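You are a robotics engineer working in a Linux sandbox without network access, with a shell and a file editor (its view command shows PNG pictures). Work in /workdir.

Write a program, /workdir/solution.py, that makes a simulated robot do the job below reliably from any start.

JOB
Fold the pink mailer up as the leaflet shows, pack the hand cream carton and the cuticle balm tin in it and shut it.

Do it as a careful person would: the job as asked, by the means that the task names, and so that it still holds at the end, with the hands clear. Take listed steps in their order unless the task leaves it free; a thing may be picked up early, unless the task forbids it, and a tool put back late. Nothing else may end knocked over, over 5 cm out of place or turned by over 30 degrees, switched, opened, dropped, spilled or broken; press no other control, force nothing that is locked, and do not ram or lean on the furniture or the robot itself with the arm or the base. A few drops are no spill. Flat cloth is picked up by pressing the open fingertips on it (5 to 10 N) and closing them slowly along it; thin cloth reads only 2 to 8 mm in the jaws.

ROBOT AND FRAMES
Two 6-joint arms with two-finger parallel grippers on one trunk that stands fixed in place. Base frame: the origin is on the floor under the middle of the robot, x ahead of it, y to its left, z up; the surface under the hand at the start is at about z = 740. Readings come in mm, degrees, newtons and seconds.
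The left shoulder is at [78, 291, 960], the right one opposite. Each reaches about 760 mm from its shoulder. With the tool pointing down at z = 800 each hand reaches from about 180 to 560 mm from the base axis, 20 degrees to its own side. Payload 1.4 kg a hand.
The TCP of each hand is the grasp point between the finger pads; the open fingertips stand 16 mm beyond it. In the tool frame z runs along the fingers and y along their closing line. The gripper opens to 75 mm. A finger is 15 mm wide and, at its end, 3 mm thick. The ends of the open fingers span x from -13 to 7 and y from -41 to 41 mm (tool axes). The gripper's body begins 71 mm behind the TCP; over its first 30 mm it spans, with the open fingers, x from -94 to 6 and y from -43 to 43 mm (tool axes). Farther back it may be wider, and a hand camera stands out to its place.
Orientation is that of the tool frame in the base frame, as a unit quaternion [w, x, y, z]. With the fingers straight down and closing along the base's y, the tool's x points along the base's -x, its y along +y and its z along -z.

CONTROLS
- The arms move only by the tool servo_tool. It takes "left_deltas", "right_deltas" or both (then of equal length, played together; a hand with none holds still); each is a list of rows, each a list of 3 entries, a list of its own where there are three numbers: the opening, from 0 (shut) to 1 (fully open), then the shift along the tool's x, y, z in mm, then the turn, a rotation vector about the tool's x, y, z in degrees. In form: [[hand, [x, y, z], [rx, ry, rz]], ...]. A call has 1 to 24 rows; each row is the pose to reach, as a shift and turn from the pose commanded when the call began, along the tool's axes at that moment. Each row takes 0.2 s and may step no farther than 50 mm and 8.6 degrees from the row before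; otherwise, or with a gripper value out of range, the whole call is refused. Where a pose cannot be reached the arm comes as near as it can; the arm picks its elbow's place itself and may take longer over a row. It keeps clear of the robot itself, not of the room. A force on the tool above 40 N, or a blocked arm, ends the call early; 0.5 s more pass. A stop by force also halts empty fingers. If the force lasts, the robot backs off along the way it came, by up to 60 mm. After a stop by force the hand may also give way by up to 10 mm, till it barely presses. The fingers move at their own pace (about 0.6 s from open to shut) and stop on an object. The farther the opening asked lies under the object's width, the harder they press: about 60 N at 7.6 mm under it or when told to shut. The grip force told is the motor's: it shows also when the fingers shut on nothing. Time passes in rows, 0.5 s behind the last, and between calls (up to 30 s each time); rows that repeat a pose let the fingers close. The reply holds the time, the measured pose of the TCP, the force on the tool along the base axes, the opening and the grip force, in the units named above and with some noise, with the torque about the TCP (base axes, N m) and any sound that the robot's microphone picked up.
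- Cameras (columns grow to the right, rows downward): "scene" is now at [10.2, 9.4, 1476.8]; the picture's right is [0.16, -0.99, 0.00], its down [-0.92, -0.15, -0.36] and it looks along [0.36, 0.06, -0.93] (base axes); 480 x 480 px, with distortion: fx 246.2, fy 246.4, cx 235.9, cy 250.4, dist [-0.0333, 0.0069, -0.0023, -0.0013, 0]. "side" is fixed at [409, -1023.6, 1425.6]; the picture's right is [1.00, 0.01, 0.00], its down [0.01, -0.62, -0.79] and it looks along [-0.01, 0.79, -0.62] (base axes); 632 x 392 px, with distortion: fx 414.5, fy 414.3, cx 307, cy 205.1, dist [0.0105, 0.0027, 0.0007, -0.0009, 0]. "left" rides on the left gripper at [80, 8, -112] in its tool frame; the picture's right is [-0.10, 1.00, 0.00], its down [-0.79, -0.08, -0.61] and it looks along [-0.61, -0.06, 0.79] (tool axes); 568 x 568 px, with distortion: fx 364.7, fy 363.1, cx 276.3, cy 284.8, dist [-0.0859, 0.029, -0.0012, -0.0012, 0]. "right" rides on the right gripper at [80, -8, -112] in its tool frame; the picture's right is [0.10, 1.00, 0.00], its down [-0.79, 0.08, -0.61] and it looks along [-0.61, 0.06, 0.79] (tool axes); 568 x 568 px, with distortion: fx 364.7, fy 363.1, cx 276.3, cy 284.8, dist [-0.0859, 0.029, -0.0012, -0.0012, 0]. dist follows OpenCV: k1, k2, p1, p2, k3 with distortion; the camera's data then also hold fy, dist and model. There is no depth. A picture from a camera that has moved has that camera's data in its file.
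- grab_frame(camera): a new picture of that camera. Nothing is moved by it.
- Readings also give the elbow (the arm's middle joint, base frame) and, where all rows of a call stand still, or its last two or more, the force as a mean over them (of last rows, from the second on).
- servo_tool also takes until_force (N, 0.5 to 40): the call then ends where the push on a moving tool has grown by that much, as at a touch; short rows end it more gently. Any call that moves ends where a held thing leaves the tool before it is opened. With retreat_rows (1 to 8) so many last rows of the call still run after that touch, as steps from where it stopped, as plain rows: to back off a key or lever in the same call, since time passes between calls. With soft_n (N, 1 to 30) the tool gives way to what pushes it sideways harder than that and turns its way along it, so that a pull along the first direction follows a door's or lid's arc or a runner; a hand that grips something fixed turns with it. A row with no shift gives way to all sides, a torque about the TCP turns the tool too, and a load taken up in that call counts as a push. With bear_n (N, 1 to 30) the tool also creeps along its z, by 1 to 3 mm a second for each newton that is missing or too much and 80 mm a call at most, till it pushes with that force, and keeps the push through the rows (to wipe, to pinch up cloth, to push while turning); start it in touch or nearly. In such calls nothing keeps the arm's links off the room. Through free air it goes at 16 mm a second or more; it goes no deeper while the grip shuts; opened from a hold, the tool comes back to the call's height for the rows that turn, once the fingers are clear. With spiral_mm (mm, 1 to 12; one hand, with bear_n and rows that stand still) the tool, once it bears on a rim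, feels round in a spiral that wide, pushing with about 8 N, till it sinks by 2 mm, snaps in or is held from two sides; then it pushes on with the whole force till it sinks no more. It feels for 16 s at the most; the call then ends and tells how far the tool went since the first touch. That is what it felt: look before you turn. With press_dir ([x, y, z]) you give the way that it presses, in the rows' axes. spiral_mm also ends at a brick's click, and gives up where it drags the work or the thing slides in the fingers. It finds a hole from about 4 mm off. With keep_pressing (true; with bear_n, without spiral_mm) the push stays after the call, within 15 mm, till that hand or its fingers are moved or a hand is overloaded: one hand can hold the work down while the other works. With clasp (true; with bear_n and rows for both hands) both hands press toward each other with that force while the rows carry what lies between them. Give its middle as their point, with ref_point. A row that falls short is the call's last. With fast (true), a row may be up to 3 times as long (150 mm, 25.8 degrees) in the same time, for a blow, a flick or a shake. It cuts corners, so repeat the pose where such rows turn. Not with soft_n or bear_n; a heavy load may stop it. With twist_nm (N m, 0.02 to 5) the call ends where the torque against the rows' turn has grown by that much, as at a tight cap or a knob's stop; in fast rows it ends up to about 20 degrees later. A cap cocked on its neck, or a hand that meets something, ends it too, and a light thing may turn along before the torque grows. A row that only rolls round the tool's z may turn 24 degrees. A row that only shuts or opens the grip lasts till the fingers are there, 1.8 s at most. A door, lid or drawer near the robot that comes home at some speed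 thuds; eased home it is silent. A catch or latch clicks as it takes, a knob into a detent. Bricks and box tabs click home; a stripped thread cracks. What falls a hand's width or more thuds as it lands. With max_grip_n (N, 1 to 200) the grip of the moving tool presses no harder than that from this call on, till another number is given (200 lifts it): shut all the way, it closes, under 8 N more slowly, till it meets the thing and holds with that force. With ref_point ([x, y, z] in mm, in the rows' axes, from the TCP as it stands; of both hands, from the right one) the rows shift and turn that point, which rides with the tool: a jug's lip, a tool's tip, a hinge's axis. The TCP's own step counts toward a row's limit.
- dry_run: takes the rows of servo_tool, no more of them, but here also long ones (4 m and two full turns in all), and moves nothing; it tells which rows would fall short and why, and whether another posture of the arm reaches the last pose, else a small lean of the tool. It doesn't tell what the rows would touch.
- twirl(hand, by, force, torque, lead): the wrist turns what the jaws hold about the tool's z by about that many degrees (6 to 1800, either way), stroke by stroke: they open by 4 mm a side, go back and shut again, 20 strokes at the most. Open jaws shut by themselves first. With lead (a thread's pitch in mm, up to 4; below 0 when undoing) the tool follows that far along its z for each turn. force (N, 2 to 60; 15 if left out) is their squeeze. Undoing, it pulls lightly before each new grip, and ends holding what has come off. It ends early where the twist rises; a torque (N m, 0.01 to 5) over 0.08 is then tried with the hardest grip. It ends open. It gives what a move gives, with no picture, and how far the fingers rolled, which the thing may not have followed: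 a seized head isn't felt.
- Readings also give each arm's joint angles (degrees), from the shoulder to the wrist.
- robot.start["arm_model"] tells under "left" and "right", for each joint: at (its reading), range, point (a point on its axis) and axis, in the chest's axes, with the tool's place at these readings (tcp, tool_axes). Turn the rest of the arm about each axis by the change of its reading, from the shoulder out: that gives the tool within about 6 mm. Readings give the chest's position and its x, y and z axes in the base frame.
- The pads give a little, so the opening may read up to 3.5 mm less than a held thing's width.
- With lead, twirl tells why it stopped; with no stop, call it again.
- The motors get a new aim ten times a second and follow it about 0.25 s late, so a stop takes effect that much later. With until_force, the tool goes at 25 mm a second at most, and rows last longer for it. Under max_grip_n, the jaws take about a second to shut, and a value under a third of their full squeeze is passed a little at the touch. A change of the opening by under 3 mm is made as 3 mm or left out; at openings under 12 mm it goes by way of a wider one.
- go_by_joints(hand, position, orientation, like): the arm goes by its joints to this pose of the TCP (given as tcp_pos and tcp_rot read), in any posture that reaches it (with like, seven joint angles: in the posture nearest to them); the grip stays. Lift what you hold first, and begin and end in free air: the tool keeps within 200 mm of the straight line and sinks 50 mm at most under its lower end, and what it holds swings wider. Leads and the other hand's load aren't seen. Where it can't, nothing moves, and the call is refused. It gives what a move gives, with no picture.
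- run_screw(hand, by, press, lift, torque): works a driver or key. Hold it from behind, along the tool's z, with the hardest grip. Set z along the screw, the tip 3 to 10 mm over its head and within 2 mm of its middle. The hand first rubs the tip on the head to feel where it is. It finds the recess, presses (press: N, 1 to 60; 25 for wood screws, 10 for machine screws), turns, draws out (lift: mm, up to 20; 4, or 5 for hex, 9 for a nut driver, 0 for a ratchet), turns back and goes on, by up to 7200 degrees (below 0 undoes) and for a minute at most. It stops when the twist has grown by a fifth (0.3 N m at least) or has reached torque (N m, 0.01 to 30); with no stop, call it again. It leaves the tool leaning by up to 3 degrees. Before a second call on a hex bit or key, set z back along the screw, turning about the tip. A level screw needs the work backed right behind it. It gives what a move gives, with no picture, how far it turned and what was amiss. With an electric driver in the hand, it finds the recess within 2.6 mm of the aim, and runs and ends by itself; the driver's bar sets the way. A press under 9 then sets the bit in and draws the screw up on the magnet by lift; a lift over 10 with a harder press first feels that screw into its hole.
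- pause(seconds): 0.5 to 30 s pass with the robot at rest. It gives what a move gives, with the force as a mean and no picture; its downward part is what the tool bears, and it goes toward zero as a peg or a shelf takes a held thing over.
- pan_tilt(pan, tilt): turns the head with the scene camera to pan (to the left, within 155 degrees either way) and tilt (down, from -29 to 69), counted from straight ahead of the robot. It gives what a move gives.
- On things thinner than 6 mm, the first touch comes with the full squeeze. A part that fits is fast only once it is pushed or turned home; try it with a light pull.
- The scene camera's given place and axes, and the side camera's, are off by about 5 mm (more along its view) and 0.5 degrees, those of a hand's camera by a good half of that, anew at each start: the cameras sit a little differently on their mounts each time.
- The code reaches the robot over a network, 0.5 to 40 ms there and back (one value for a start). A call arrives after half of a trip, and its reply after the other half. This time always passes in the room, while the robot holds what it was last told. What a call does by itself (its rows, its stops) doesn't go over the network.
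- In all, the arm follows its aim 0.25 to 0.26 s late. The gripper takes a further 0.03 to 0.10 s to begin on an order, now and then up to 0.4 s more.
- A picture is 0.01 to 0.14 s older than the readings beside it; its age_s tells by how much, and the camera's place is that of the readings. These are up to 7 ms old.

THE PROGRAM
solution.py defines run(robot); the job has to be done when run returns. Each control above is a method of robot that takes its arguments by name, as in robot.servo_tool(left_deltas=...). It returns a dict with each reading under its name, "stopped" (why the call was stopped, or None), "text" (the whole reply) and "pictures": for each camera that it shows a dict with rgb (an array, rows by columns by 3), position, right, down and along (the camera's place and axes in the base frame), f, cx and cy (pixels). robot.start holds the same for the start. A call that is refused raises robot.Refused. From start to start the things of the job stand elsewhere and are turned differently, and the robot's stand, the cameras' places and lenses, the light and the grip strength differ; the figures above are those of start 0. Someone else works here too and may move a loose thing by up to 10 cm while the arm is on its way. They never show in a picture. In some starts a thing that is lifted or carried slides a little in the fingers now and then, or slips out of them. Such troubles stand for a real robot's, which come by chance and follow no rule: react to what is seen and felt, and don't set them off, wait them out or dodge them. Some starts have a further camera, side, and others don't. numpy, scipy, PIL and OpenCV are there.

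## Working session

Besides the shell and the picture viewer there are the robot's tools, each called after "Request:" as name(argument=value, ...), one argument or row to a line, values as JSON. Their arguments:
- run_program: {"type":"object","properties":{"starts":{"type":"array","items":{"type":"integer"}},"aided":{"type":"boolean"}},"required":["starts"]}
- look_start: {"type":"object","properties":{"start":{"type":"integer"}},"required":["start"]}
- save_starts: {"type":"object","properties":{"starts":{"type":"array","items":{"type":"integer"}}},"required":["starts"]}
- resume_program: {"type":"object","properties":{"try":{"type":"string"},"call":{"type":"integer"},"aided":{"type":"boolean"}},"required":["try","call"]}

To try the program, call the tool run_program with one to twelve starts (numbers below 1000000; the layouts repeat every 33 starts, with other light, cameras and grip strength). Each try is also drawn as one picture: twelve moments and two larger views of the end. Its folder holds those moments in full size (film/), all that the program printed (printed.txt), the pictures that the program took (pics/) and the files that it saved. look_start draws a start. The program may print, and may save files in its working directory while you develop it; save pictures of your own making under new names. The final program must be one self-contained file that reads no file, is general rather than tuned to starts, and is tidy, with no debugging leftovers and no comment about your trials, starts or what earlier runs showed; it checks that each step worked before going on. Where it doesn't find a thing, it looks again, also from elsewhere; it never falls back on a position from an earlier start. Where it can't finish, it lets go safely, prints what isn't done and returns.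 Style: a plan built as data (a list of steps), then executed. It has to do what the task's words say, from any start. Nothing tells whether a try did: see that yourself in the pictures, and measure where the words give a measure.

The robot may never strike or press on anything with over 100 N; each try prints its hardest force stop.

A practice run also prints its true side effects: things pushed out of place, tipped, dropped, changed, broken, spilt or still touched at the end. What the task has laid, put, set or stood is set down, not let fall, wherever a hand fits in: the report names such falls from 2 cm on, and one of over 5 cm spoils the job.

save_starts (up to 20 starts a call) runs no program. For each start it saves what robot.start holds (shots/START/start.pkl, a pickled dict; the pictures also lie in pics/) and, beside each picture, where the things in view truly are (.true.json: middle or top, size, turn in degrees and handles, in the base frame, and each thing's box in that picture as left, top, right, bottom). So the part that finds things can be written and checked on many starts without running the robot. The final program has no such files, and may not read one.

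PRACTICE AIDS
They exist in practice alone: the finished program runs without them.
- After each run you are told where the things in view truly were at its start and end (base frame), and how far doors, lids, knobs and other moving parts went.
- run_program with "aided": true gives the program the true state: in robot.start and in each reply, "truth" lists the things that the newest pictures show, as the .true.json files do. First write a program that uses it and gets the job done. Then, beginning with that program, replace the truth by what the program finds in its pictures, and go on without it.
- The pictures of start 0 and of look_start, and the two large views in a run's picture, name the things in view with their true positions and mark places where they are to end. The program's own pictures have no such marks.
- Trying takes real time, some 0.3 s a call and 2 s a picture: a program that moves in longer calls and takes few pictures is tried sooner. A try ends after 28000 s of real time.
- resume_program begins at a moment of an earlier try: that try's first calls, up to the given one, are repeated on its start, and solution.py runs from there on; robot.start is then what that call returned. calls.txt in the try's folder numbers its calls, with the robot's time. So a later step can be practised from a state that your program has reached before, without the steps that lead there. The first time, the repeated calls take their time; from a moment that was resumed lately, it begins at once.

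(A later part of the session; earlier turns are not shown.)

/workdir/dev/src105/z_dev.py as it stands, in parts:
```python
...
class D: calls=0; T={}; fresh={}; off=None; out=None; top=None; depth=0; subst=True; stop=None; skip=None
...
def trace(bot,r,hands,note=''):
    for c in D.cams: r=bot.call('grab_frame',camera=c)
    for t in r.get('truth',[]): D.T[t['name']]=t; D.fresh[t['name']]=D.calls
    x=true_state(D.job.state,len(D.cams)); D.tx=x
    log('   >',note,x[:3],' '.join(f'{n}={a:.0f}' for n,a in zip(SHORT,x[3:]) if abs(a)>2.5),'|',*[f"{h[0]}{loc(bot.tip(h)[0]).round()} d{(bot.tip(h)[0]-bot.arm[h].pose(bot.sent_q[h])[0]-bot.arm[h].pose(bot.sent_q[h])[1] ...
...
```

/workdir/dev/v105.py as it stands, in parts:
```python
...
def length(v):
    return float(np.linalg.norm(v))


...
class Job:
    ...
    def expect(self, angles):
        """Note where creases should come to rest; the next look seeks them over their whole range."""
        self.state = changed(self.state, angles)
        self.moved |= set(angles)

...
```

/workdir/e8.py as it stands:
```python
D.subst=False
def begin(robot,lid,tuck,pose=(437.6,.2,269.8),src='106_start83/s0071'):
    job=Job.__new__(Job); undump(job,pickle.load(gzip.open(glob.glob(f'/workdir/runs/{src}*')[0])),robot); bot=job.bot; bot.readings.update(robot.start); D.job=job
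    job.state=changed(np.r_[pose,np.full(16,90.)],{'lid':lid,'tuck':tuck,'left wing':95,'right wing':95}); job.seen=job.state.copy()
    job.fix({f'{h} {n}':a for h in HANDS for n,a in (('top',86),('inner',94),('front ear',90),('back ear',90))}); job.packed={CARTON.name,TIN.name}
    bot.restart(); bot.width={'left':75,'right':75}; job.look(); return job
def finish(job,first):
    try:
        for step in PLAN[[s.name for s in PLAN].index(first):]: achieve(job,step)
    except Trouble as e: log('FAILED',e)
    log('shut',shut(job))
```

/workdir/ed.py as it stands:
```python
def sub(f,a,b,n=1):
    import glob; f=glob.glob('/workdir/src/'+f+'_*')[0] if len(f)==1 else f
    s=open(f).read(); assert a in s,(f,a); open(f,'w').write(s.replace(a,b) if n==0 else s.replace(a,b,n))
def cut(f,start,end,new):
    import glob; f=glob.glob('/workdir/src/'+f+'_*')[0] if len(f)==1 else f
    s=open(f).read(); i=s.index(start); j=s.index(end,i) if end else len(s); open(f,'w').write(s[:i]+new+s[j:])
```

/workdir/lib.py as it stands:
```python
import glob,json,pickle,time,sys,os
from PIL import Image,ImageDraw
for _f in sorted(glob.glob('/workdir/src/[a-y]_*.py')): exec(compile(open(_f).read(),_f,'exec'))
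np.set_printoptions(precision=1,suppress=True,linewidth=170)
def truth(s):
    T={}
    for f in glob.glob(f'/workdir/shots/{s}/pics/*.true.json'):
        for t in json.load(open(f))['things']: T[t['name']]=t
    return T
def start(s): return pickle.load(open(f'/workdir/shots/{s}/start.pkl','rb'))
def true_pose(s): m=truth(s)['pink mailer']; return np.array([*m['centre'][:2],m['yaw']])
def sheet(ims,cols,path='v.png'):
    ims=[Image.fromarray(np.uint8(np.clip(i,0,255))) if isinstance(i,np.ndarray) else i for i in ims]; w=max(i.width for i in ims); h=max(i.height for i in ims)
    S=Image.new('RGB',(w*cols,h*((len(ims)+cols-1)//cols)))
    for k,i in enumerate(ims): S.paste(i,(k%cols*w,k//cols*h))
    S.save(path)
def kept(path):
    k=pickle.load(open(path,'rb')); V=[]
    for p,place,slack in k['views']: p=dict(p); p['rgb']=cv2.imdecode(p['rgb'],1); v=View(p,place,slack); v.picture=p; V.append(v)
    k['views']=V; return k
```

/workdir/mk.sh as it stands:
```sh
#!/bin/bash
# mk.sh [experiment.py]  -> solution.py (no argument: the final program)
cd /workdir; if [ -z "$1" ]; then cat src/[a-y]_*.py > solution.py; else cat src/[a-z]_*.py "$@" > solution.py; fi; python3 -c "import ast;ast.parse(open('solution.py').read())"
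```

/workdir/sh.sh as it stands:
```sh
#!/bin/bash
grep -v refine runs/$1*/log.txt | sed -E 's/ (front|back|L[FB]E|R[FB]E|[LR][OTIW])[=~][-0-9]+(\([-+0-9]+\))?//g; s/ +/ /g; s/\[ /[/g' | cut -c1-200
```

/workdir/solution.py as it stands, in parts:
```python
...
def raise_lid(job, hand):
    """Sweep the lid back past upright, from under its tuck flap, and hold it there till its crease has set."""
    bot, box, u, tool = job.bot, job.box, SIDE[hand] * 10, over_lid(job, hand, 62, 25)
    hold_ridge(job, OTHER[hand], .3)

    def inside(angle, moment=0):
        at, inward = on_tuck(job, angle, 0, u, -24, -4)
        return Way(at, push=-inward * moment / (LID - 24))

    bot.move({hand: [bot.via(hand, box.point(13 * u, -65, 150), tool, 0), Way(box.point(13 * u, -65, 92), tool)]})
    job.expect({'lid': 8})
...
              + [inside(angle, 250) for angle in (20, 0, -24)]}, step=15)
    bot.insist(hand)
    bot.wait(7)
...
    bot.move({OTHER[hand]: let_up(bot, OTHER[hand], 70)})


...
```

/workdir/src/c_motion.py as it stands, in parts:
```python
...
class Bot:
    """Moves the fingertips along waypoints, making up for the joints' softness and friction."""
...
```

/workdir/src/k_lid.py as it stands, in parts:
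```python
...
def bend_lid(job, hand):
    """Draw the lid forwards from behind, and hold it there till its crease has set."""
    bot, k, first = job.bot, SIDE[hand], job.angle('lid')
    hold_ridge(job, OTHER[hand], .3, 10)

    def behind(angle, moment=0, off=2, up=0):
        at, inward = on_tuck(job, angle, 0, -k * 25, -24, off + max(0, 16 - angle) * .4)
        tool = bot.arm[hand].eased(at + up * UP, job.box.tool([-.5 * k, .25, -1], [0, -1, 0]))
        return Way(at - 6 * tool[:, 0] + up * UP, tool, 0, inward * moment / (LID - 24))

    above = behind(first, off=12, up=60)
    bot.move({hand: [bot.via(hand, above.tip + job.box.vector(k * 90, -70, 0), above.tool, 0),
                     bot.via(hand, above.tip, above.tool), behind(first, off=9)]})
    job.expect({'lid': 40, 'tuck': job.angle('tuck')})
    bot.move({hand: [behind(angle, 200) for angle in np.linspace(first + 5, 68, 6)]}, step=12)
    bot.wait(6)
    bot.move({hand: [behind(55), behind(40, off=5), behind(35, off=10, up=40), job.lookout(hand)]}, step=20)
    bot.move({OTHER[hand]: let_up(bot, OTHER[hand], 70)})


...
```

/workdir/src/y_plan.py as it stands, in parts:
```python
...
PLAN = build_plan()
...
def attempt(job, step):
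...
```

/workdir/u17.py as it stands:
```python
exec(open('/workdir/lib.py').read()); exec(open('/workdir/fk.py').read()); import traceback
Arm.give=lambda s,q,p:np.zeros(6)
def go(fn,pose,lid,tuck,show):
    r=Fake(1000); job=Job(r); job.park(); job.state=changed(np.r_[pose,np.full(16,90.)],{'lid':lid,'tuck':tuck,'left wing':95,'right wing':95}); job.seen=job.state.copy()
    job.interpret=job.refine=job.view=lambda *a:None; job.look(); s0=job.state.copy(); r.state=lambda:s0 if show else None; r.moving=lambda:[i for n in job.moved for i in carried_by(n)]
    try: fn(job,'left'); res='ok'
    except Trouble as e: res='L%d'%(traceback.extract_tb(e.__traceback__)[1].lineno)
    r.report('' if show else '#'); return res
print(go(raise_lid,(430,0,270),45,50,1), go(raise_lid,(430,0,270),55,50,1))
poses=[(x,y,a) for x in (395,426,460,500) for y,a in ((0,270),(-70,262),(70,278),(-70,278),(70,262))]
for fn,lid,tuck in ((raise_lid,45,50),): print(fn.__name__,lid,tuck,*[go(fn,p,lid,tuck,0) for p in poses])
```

Request:
resume_program(
  try="105_start83",
  call=581,
  aided=true,
)

```text
start 83: the program ran to its end; ended at 1316 s after 143 calls; force stops 0; side effects: none; picture: runs/110_start83/film.png
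truly, at the start (base frame, mm): pink mailer middle [462.0, -70.0, 741.0], turned 116.0 degrees; hand cream carton middle [389.0, 368.0, 750.0], turned 140.0 degrees; pink mailer inside top [459.0, -72.0, 743.0], turned 116.0 degrees; cuticle balm tin middle [323.0, -374.0, 749.0], turned 11.0 degrees; pink mailer left lid wing middle [353.0, -242.0, 741.0], turned to 0.0 degrees (shut 90.0, open 0.0); pink mailer left back ear middle [436.0, -212.0, 741.0], turned to 0.0 degrees (shut 90.0, open 0.0); pink mailer lid middle [306.0, -148.0, 741.0], turned to -0.0 degrees (shut 90.0, open 0.0); pink mailer right back ear middle [334.0, -6.0, 741.0], turned to 0.0 degrees (shut 90.0, open 0.0); pink mailer right inner wall middle [376.0, 104.0, 741.0], turned to 0.0 degrees (shut 90.0, open 0.0); pink mailer right lid wing middle [259.0, -54.0, 741.0], turned to 0.0 degrees (shut 90.0, open 0.0); pink mailer tuck flap middle [232.0, -184.0, 741.0], turned to -0.0 degrees (shut 90.0, open 0.0); pink mailer right wall top middle [391.0, 73.0, 741.0], turned to 0.0 degrees (shut 90.0, open 0.0); pink mailer back wall middle [383.0, -109.0, 741.0], turned to -0.0 degrees (shut 90.0, open 0.0); pink mailer right outer wall middle [407.0, 42.0, 741.0], turned to -0.0 degrees (shut 90.0, open 0.0); pink mailer left outer wall middle [518.0, -182.0, 741.0], turned to -0.0 degrees (shut 90.0, open 0.0); pink mailer left wall top middle [533.0, -213.0, 741.0], turned to 0.0 degrees (shut 90.0, open 0.0)
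truly, at the end (base frame, mm): pink mailer middle [423.0, 2.0, 741.0], turned -88.0 degrees; hand cream carton middle [420.0, 36.0, 753.0], turned -178.0 degrees; pink mailer inside top [427.0, 2.0, 743.0], turned -88.0 degrees; cuticle balm tin middle [419.0, -25.0, 752.0], turned 74.0 degrees; pink mailer left wall top middle [420.0, 92.0, 805.0], turned to 86.8 degrees (shut 90.0, open 0.0); pink mailer right wall top middle [426.0, -88.0, 804.0], turned to 92.7 degrees (shut 90.0, open 0.0); pink mailer left outer wall middle [419.0, 96.0, 773.0], turned to 89.6 degrees (shut 90.0, open 0.0); pink mailer right outer wall middle [426.0, -91.0, 773.0], turned to 89.6 degrees (shut 90.0, open 0.0); pink mailer left inner wall middle [420.0, 88.0, 774.0], turned to 92.5 degrees (shut 90.0, open 0.0); pink mailer left lid wing middle [421.0, 81.0, 779.0], turned to 98.1 degrees (shut 90.0, open 0.0); pink mailer right inner wall middle [426.0, -84.0, 773.0], turned to 86.6 degrees (shut 90.0, open 0.0); pink mailer right lid wing middle [427.0, -78.0, 779.0], turned to 95.5 degrees (shut 90.0, open 0.0); pink mailer lid middle [423.0, 2.0, 802.0], turned to 91.5 degrees (shut 90.0, open 0.0); pink mailer front wall middle [366.0, 0.0, 773.0], turned to 89.4 degrees (shut 90.0, open 0.0); pink mailer tuck flap middle [369.0, 0.0, 772.0], turned to 88.1 degrees (shut 90.0, open 0.0); pink mailer back wall middle [479.0, 4.0, 773.0], turned to 90.9 degrees (shut 90.0, open 0.0)
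truly, parts that move: pink mailer left lid wing turns from 90 (shut) to 0 (open) degrees: 0 at the start, 0 to 98.4 on the way, 98.1 at the end; pink mailer left back ear turns from 90 (shut) to 0 (open) degrees: 0 at the start, 0 to 89.5 on the way, 89.5 at the end; pink mailer lid turns from 90 (shut) to 0 (open) degrees: -0 at the start, -30.8 to 91.5 on the way, 91.5 at the end; pink mailer right back ear turns from 90 (shut) to 0 (open) degrees: 0 at the start, 0 to 90 on the way, 89.5 at the end; pink mailer right inner wall turns from 90 (shut) to 0 (open) degrees: 0 at the start, 0 to 87.9 on the way, 86.6 at the end; pink mailer right lid wing turns from 90 (shut) to 0 (open) degrees: 0 at the start, 0 to 97.1 on the way, 95.5 at the end; pink mailer tuck flap turns from 90 (shut) to 0 (open) degrees: -0 at the start, -0 to 115.6 on the way, 88.1 at the end; pink mailer right wall top turns from 90 (shut) to 0 (open) degrees: 0 at the start, 0 to 93.8 on the way, 92.7 at the end
shut the lid: the left hand cannot reach [434.  -0. 883.]
```

```bash
cd /workdir; ./sh.sh 110 | sed -E 's/ r\[[^]]*\] d\[[^]]*\] w[0-9]+//' | uniq -f1
```

```text
79 look 0.9s [438.1 -0.1 270.2] err[-0. 0.2 -0.4] tuck=21
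79 STEP fold the tuck flap t=1057
100 look 1.2s [438.1 0.9 270.2] err[0.1 0. -0.4] tuck=44
100 STEP bend the lid forwards t=1100
119 look 3.3s [467.1 10. 253.2] err[-0.1 -0.2 -0.2] lid=-13(+19) tuck=40(-40)
119 STEP shut the lid t=1137
128 PRINT shut the lid: the left hand cannot reach [434. -0. 883.]
140 look 1.2s [466.1 8. 253.2] err[0.6 -0.8 -0.6] tuck=37
140 STEP turn the box to face the robot t=1170
150 look 0.7s [427.1 -1.1 272.2] err[0.1 0. -0.6] tuck=37
150 STEP fold the tuck flap t=1188
161 > before [427.1 -1.1 272.2] tuck=116 | l[-9 8 145] d[14.8 14.3 28.7] w36
163 > after [427.1 -1.1 272.2] tuck=116 | l[-9 8 145] d[14.8 14.3 28.7] w36
172 look 3.8s [427.1 -0.1 272.2] err[0.6 -0.3 -0.5] tuck=68
172 STEP bend the lid forwards t=1228
191 look 1.4s [427.1 0.9 272.2] err[0.4 -1. -0.4] lid=38 tuck=67(+3)
191 STEP shut the lid t=1268
214 look 1.3s [428.1 0.9 272.2] err[0.2 0.4 -0.5] lid=92 tuck=88
214 shut True
```

```bash
cd /workdir && python3 - <<'E'
exec(open('ed.py').read())
sub('k',"above = behind(first, off=12, up=60)","above = behind(first, off=12, up=76)")
E
sed -i 's/^for fn,lid,tuck in .*: print/for fn,lid,tuck in ((bend_lid,3,62),): print/' u17.py; python3 u17.py
cat > x.py <<'E'
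def run(robot):
    job=begin(robot,0,22); D.cams=('scene','right'); D.traced={'stand the lid':3}
    g=globals(); ins=Bot.insist
    def insist(self,h):
        trace(self,None,[h],'before'); ins(self,h); trace(self,None,[h],'after')
    Bot.insist=insist
    mv=Bot.move
    def weak(s,p,*a,**k):
        if 'left' in p and any(w.push is not None and length(w.push[:3])>1 for w in p['left']): p={'left':[w._replace(push=w.push*.8) for w in p['left']]}
        mv(s,p,*a,**k)
    Bot.move=weak; attempt(job,PLAN[-3]); Bot.move=mv
    attempt(job,PLAN[-2]); g['TUCKED']=0; attempt(job,PLAN[-1]); g['TUCKED']=70
    finish(job,'shut the lid')
E
./mk.sh e8.py x.py
```

```text
ok ok
bend_lid 3 62 ok ok ok ok ok ok ok ok ok ok ok ok ok ok ok ok ok ok ok ok
```

Request:
resume_program(
  try="105_start83",
  call=581,
  aided=true,
)

```text
start 83: the program ran to its end; ended at 1365 s after 274 calls; force stops 0; side effects: none; picture: runs/111_start83/film.png
truly, at the start (base frame, mm): pink mailer middle [462.0, -70.0, 741.0], turned 116.0 degrees; hand cream carton middle [389.0, 368.0, 750.0], turned 140.0 degrees; pink mailer inside top [459.0, -72.0, 743.0], turned 116.0 degrees; cuticle balm tin middle [323.0, -374.0, 749.0], turned 11.0 degrees; pink mailer left lid wing middle [353.0, -242.0, 741.0], turned to 0.0 degrees (shut 90.0, open 0.0); pink mailer left back ear middle [436.0, -212.0, 741.0], turned to 0.0 degrees (shut 90.0, open 0.0); pink mailer lid middle [306.0, -148.0, 741.0], turned to -0.0 degrees (shut 90.0, open 0.0); pink mailer right back ear middle [334.0, -6.0, 741.0], turned to 0.0 degrees (shut 90.0, open 0.0); pink mailer right inner wall middle [376.0, 104.0, 741.0], turned to 0.0 degrees (shut 90.0, open 0.0); pink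 mailer right lid wing middle [259.0, -54.0, 741.0], turned to 0.0 degrees (shut 90.0, open 0.0); pink mailer tuck flap middle [232.0, -184.0, 741.0], turned to -0.0 degrees (shut 90.0, open 0.0); pink mailer right wall top middle [391.0, 73.0, 741.0], turned to 0.0 degrees (shut 90.0, open 0.0); pink mailer back wall middle [383.0, -109.0, 741.0], turned to -0.0 degrees (shut 90.0, open 0.0); pink mailer right outer wall middle [407.0, 42.0, 741.0], turned to -0.0 degrees (shut 90.0, open 0.0); pink mailer left outer wall middle [518.0, -182.0, 741.0], turned to -0.0 degrees (shut 90.0, open 0.0); pink mailer left wall top middle [533.0, -213.0, 741.0], turned to 0.0 degrees (shut 90.0, open 0.0)
truly, at the end (base frame, mm): pink mailer middle [435.0, 5.0, 741.0], turned -90.0 degrees; hand cream carton middle [433.0, 41.0, 753.0], turned 179.0 degrees; pink mailer inside top [439.0, 5.0, 743.0], turned -90.0 degrees; cuticle balm tin middle [430.0, -22.0, 752.0], turned 71.0 degrees; pink mailer right wall top middle [434.0, -85.0, 804.0], turned to 91.5 degrees (shut 90.0, open 0.0); pink mailer left wall top middle [436.0, 95.0, 805.0], turned to 87.0 degrees (shut 90.0, open 0.0); pink mailer right outer wall middle [434.0, -88.0, 773.0], turned to 89.6 degrees (shut 90.0, open 0.0); pink mailer left outer wall middle [436.0, 99.0, 773.0], turned to 89.6 degrees (shut 90.0, open 0.0); pink mailer right inner wall middle [434.0, -81.0, 773.0], turned to 87.8 degrees (shut 90.0, open 0.0); pink mailer left inner wall middle [435.0, 92.0, 774.0], turned to 92.4 degrees (shut 90.0, open 0.0); pink mailer right lid wing middle [436.0, -75.0, 779.0], turned to 95.5 degrees (shut 90.0, open 0.0); pink mailer left lid wing middle [437.0, 84.0, 779.0], turned to 98.1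 degrees (shut 90.0, open 0.0); pink mailer lid middle [436.0, 5.0, 802.0], turned to 91.5 degrees (shut 90.0, open 0.0); pink mailer front wall middle [378.0, 5.0, 773.0], turned to 89.4 degrees (shut 90.0, open 0.0); pink mailer tuck flap middle [381.0, 5.0, 772.0], turned to 88.1 degrees (shut 90.0, open 0.0); pink mailer back wall middle [491.0, 5.0, 773.0], turned to 90.9 degrees (shut 90.0, open 0.0)
truly, parts that move: pink mailer left lid wing turns from 90 (shut) to 0 (open) degrees: 0 at the start, 0 to 98.4 on the way, 98.1 at the end; pink mailer left back ear turns from 90 (shut) to 0 (open) degrees: 0 at the start, 0 to 89.5 on the way, 89.5 at the end; pink mailer lid turns from 90 (shut) to 0 (open) degrees: -0 at the start, -21.1 to 91.5 on the way, 91.5 at the end; pink mailer right back ear turns from 90 (shut) to 0 (open) degrees: 0 at the start, 0 to 90.1 on the way, 89.5 at the end; pink mailer right inner wall turns from 90 (shut) to 0 (open) degrees: 0 at the start, 0 to 88.3 on the way, 87.8 at the end; pink mailer right lid wing turns from 90 (shut) to 0 (open) degrees: 0 at the start, 0 to 95.7 on the way, 95.5 at the end; pink mailer tuck flap turns from 90 (shut) to 0 (open) degrees: -0 at the start, -0 to 115.6 on the way, 88.1 at the end; pink mailer right wall top turns from 90 (shut) to 0 (open) degrees: 0 at the start, 0 to 92.7 on the way, 91.5 at the end
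```

```bash
cd /workdir; ./sh.sh 111 | sed -E 's/ r\[[^]]*\] d\[[^]]*\] w[0-9]+//' | uniq -f1
```

```text
79 look 0.8s [438.1 -0.1 270.2] err[-0. 0.2 -0.4] tuck=21
79 STEP fold the tuck flap t=1057
90 > before [438.1 0.9 270.2] lid=5 tuck=78 | l[-10 14 162] d[10.2 21.1 39.6] w36
94 > after [438.1 0.9 270.2] lid=12 tuck=116 | l[-9 4 144] d[16.5 26.6 50.7] w36
103 look 1.4s [438.1 0.9 270.2] err[0.6 -0.2 -0.3] lid=2 tuck=67
103 STEP bend the lid forwards t=1100
122 look 1.3s [438.1 0.9 270.2] err[-0.1 0.2 -0.3] lid=39 tuck=67(+3)
122 STEP shut the lid t=1138
141 look 1.3s [438.1 0.9 270.2] err[0.7 0.5 -0.3] lid=54 tuck=56
141 STEP stand the lid up t=1176
144 > [438.1 0.9 270.2] lid=54 tuck=56 |
187 > [438.1 0.9 270.2] lid=54 tuck=56 | l[-197 -39 187] d[0.2 -0.2 -0.7] w54
190 > [438.1 0.9 270.2] lid=54 tuck=56 | l[-165 -28 175] d[-0.4 0 0.7] w34
193 > [438.1 0.9 270.2] lid=54 tuck=56 | l[-138 -40 161] d[0.6 2.5 1.6] w13
196 > [438.1 0.9 270.2] lid=54 tuck=56 | l[-133 -64 117] d[-0.4 2.5 0.4] w0
199 > [438.1 0.9 270.2] lid=54 tuck=56 | l[-133 -64 89] d[0.1 2.5 1.4] w0
202 > [438.1 0.9 270.2] lid=54 tuck=56 | l[-85 -63 91] d[-0.3 0.7 2.9] w0
205 > [438.1 0.9 270.2] lid=51 tuck=56 | l[-40 -63 92] d[0.2 0.6 3.2] w0
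208 > [438.1 0.9 270.2] lid=46 tuck=56 | l[-9 -55 99] d[-1.7 -5.1 -6.9] w0
211 > [438.1 0.9 270.2] lid=31 tuck=58 | l[-10 -21 119] d[-2.6 -5.2 -7.4] w0
214 > [438.1 0.9 270.2] lid=14 tuck=58 | l[-10 16 149] d[-1.5 -4.7 -10.3] w0
217 > [438.1 1.9 270.2] lid=4 tuck=54 | l[-10 46 159] d[1.2 -3.6 1.7] w0
220 > [438.1 1.9 270.2] lid=-14 tuck=54 | l[-12 76 150] d[2.2 -3.3 3.7] w0
223 > [438.1 1.9 270.2] lid=-21 tuck=54 | l[-14 86 145] d[1.2 -3.6 3.9] w0
225 > before [438.1 1.9 270.2] lid=-21 tuck=54 | l[-14 86 145] d[1.2 -3.6 3.9] w0
228 > [438.1 1.9 270.2] lid=-20 tuck=54 | l[-8 85 146] d[0.8 -0.3 4.3] w0
230 > after [438.1 1.9 270.2] lid=-20 tuck=54 | l[-8 85 146] d[0.8 -0.3 4.3] w0
234 > [438.1 1.9 270.2] lid=-5 tuck=54 | l[-8 18 149] d[1.9 2.1 -5.1] w0
237 > [438.1 1.9 270.2] lid=-5 tuck=54 | l[-10 -53 149] d[0.9 2.4 -4.6] w0
240 > [438.1 1.9 270.2] lid=-5 tuck=54 | l[-90 -63 166] d[3.9 -1 0.4] w0
243 > [438.1 1.9 270.2] lid=-5 tuck=54 | l[-128 -43 177] d[0.3 -1.7 -4.4] w14
246 > [438.1 1.9 270.2] lid=-5 tuck=54 | l[-158 -32 181] d[1 -1.7 1 ] w34
249 > [438.1 1.9 270.2] lid=-5 tuck=54 | l[-194 -44 190] d[0.9 -1.7 1 ] w54
252 > [438.1 1.9 270.2] lid=-5 tuck=54 |
281 look 1.1s [438.1 1.9 270.2] err[0.6 -0.6 -0.3] tuck=54
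281 STEP fold the tuck flap t=1238
295 > before [438.1 1.9 270.2] lid=9 tuck=116 | l[-11 3 143] d[12.9 14.1 27.9] w37
297 > after [438.1 1.9 270.2] lid=9 tuck=116 | l[-11 3 143] d[12.9 14.1 27.9] w37
306 look 1.2s [438.1 2.9 270.2] err[1.2 0.7 -0.1] lid=6 tuck=69
306 STEP bend the lid forwards t=1282
321 look 1.0s [438.1 3.9 270.2] err[0.2 -0.2 -0.1] lid=33 tuck=69(+3)
321 STEP shut the lid t=1316
345 look 1.2s [440.1 3.9 270.2] err[0.4 -0. -0.8] lid=92 tuck=88
345 shut True
```

```bash
cd /workdir && python3 - <<'E'
exec(open('ed.py').read())
sub('k',"for angle in (20, 0, -24)]}, step=15)\n    bot.insist(hand)\n","for angle in (20, 0, -18)]}, step=15)\n")
sub('k',"job.expect({'lid': 8})","job.expect({'lid': 3})")
E
./mk.sh && awk 'length > 120 {print FILENAME": "FNR}' solution.py; diff dev/v105.py solution.py; python3 fake.py 1003 q
```

```text
446a447,454
>     def insist(self, hand):
>         """Aim beyond the goal by as much as a load keeps the fingertips short of it."""
>         goal = self.aim[hand][0]
>         for _ in range(3):
>             short = goal - self.tip(hand)[0]
>             if length(short) > 3:
>                 self.move({hand: [Way(self.aim[hand][0] + short * min(1, 10 / length(short)), rows=3)]})
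> 
1018c1026
<             state = changed(state, {name: search_crease(state, views, name, np.arange(0, 121, 5))})
---
>             state = changed(state, {name: search_crease(state, views, name, np.arange(0, 101, 5))})
1775a1784
> TUCK_FOLDED = 60            # folded less than this, the tuck flap is too stiff to swing in over the front wall
1825a1835,1858
> def lid_in_order(job):
>     """Whether the lid stands up, or is on its way down with the tuck flap folded well enough to swing in."""
>     lid = job.angle('lid')
>     return lid < 16 or lid > TUCKED or (lid < 44 and job.angle('tuck') >= TUCK_FOLDED)
> 
> 
> def raise_lid(job, hand):
>     """Sweep the lid back past upright, from under its tuck flap, and hold it there till its crease has set."""
>     bot, box, u, tool = job.bot, job.box, SIDE[hand] * 10, over_lid(job, hand, 62, 25)
>     hold_ridge(job, OTHER[hand], .3)
> 
>     def inside(angle, moment=0):
>         at, inward = on_tuck(job, angle, 0, u, -24, -4)
>         return Way(at, push=-inward * moment / (LID - 24))
> 
>     bot.move({hand: [bot.via(hand, box.point(13 * u, -65, 150), tool, 0), Way(box.point(13 * u, -65, 92), tool)]})
>     job.expect({'lid': 3})
>     bot.move({hand: [Way(box.point(u, -65, 92)), Way(box.point(u, -20, 118))]
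>               + [inside(angle, 250) for angle in (20, 0, -18)]}, step=15)
>     bot.wait(7)
>     bot.move({hand: [inside(5), Way(box.point(u, -55, 150)), Way(box.point(12 * u, -65, 170)), job.lookout(hand)]})
>     bot.move({OTHER[hand]: let_up(bot, OTHER[hand], 70)})
> 
> 
1832c1865
<         tool = over_lid(job, hand, lid + angle, np.interp(lid + angle, [16, 60], [40, 25]))
---
>         tool = over_lid(job, hand, min(lid + angle, 82), np.interp(lid + angle, [16, 60], [40, 25]))
1848d1880
<     bot.wait(5)
1849a1882,1883
>     bot.insist(hand)
>     bot.wait(5)
1865c1899
<     above = behind(first, off=12, up=60)
---
>     above = behind(first, off=12, up=76)
1868c1902
<     job.expect({'lid': 40})
---
>     job.expect({'lid': 40, 'tuck': job.angle('tuck')})
1951a1986
>     lid_up = (*facing, 'stand the lid up')
1974,1976c2009,2012
<         Step('fold the tuck flap', fold_tuck, ('left',), at_least({'tuck': 56}), 4, facing),
<         Step('bend the lid forwards', bend_lid, ('left',), at_least({'lid': 28}), 5, facing),
<         Step('shut the lid', shut_lid, ('left',), shut, 4, (*facing, 'fold the tuck flap', 'bend the lid forwards')),
---
>         Step('stand the lid up', raise_lid, ('left',), lid_in_order, 6, facing),
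>         Step('fold the tuck flap', fold_tuck, ('left',), at_least({'tuck': TUCK_FOLDED}), 8, lid_up),
>         Step('bend the lid forwards', bend_lid, ('left',), at_least({'lid': 28}), 7, facing),
>         Step('shut the lid', shut_lid, ('left',), shut, 4, (*lid_up, 'fold the tuck flap', 'bend the lid forwards')),
1003 puth putc layb liftf liftf liftt liftt raiseb foldf turnb turnb liftl liftl liftr liftr foldl foldr setw raisel raiser rolll rollr packh packc foldl foldr foldt bendl shutl 1009 534
```

```bash
cd /workdir && ./mk.sh && cp solution.py dev/v112.py && cp -r src dev/src112 && wc solution.py && python -m py_compile solution.py && grep -n "open(\|import " solution.py | head -30
```

```text
  2071  13562 106195 solution.py
7:import re
8:from collections import Counter, namedtuple
9:from contextlib import suppress
10:from functools import partial
11:from itertools import product
13:import cv2
14:import numpy as np
15:from scipy.spatial.transform import Rotation
```

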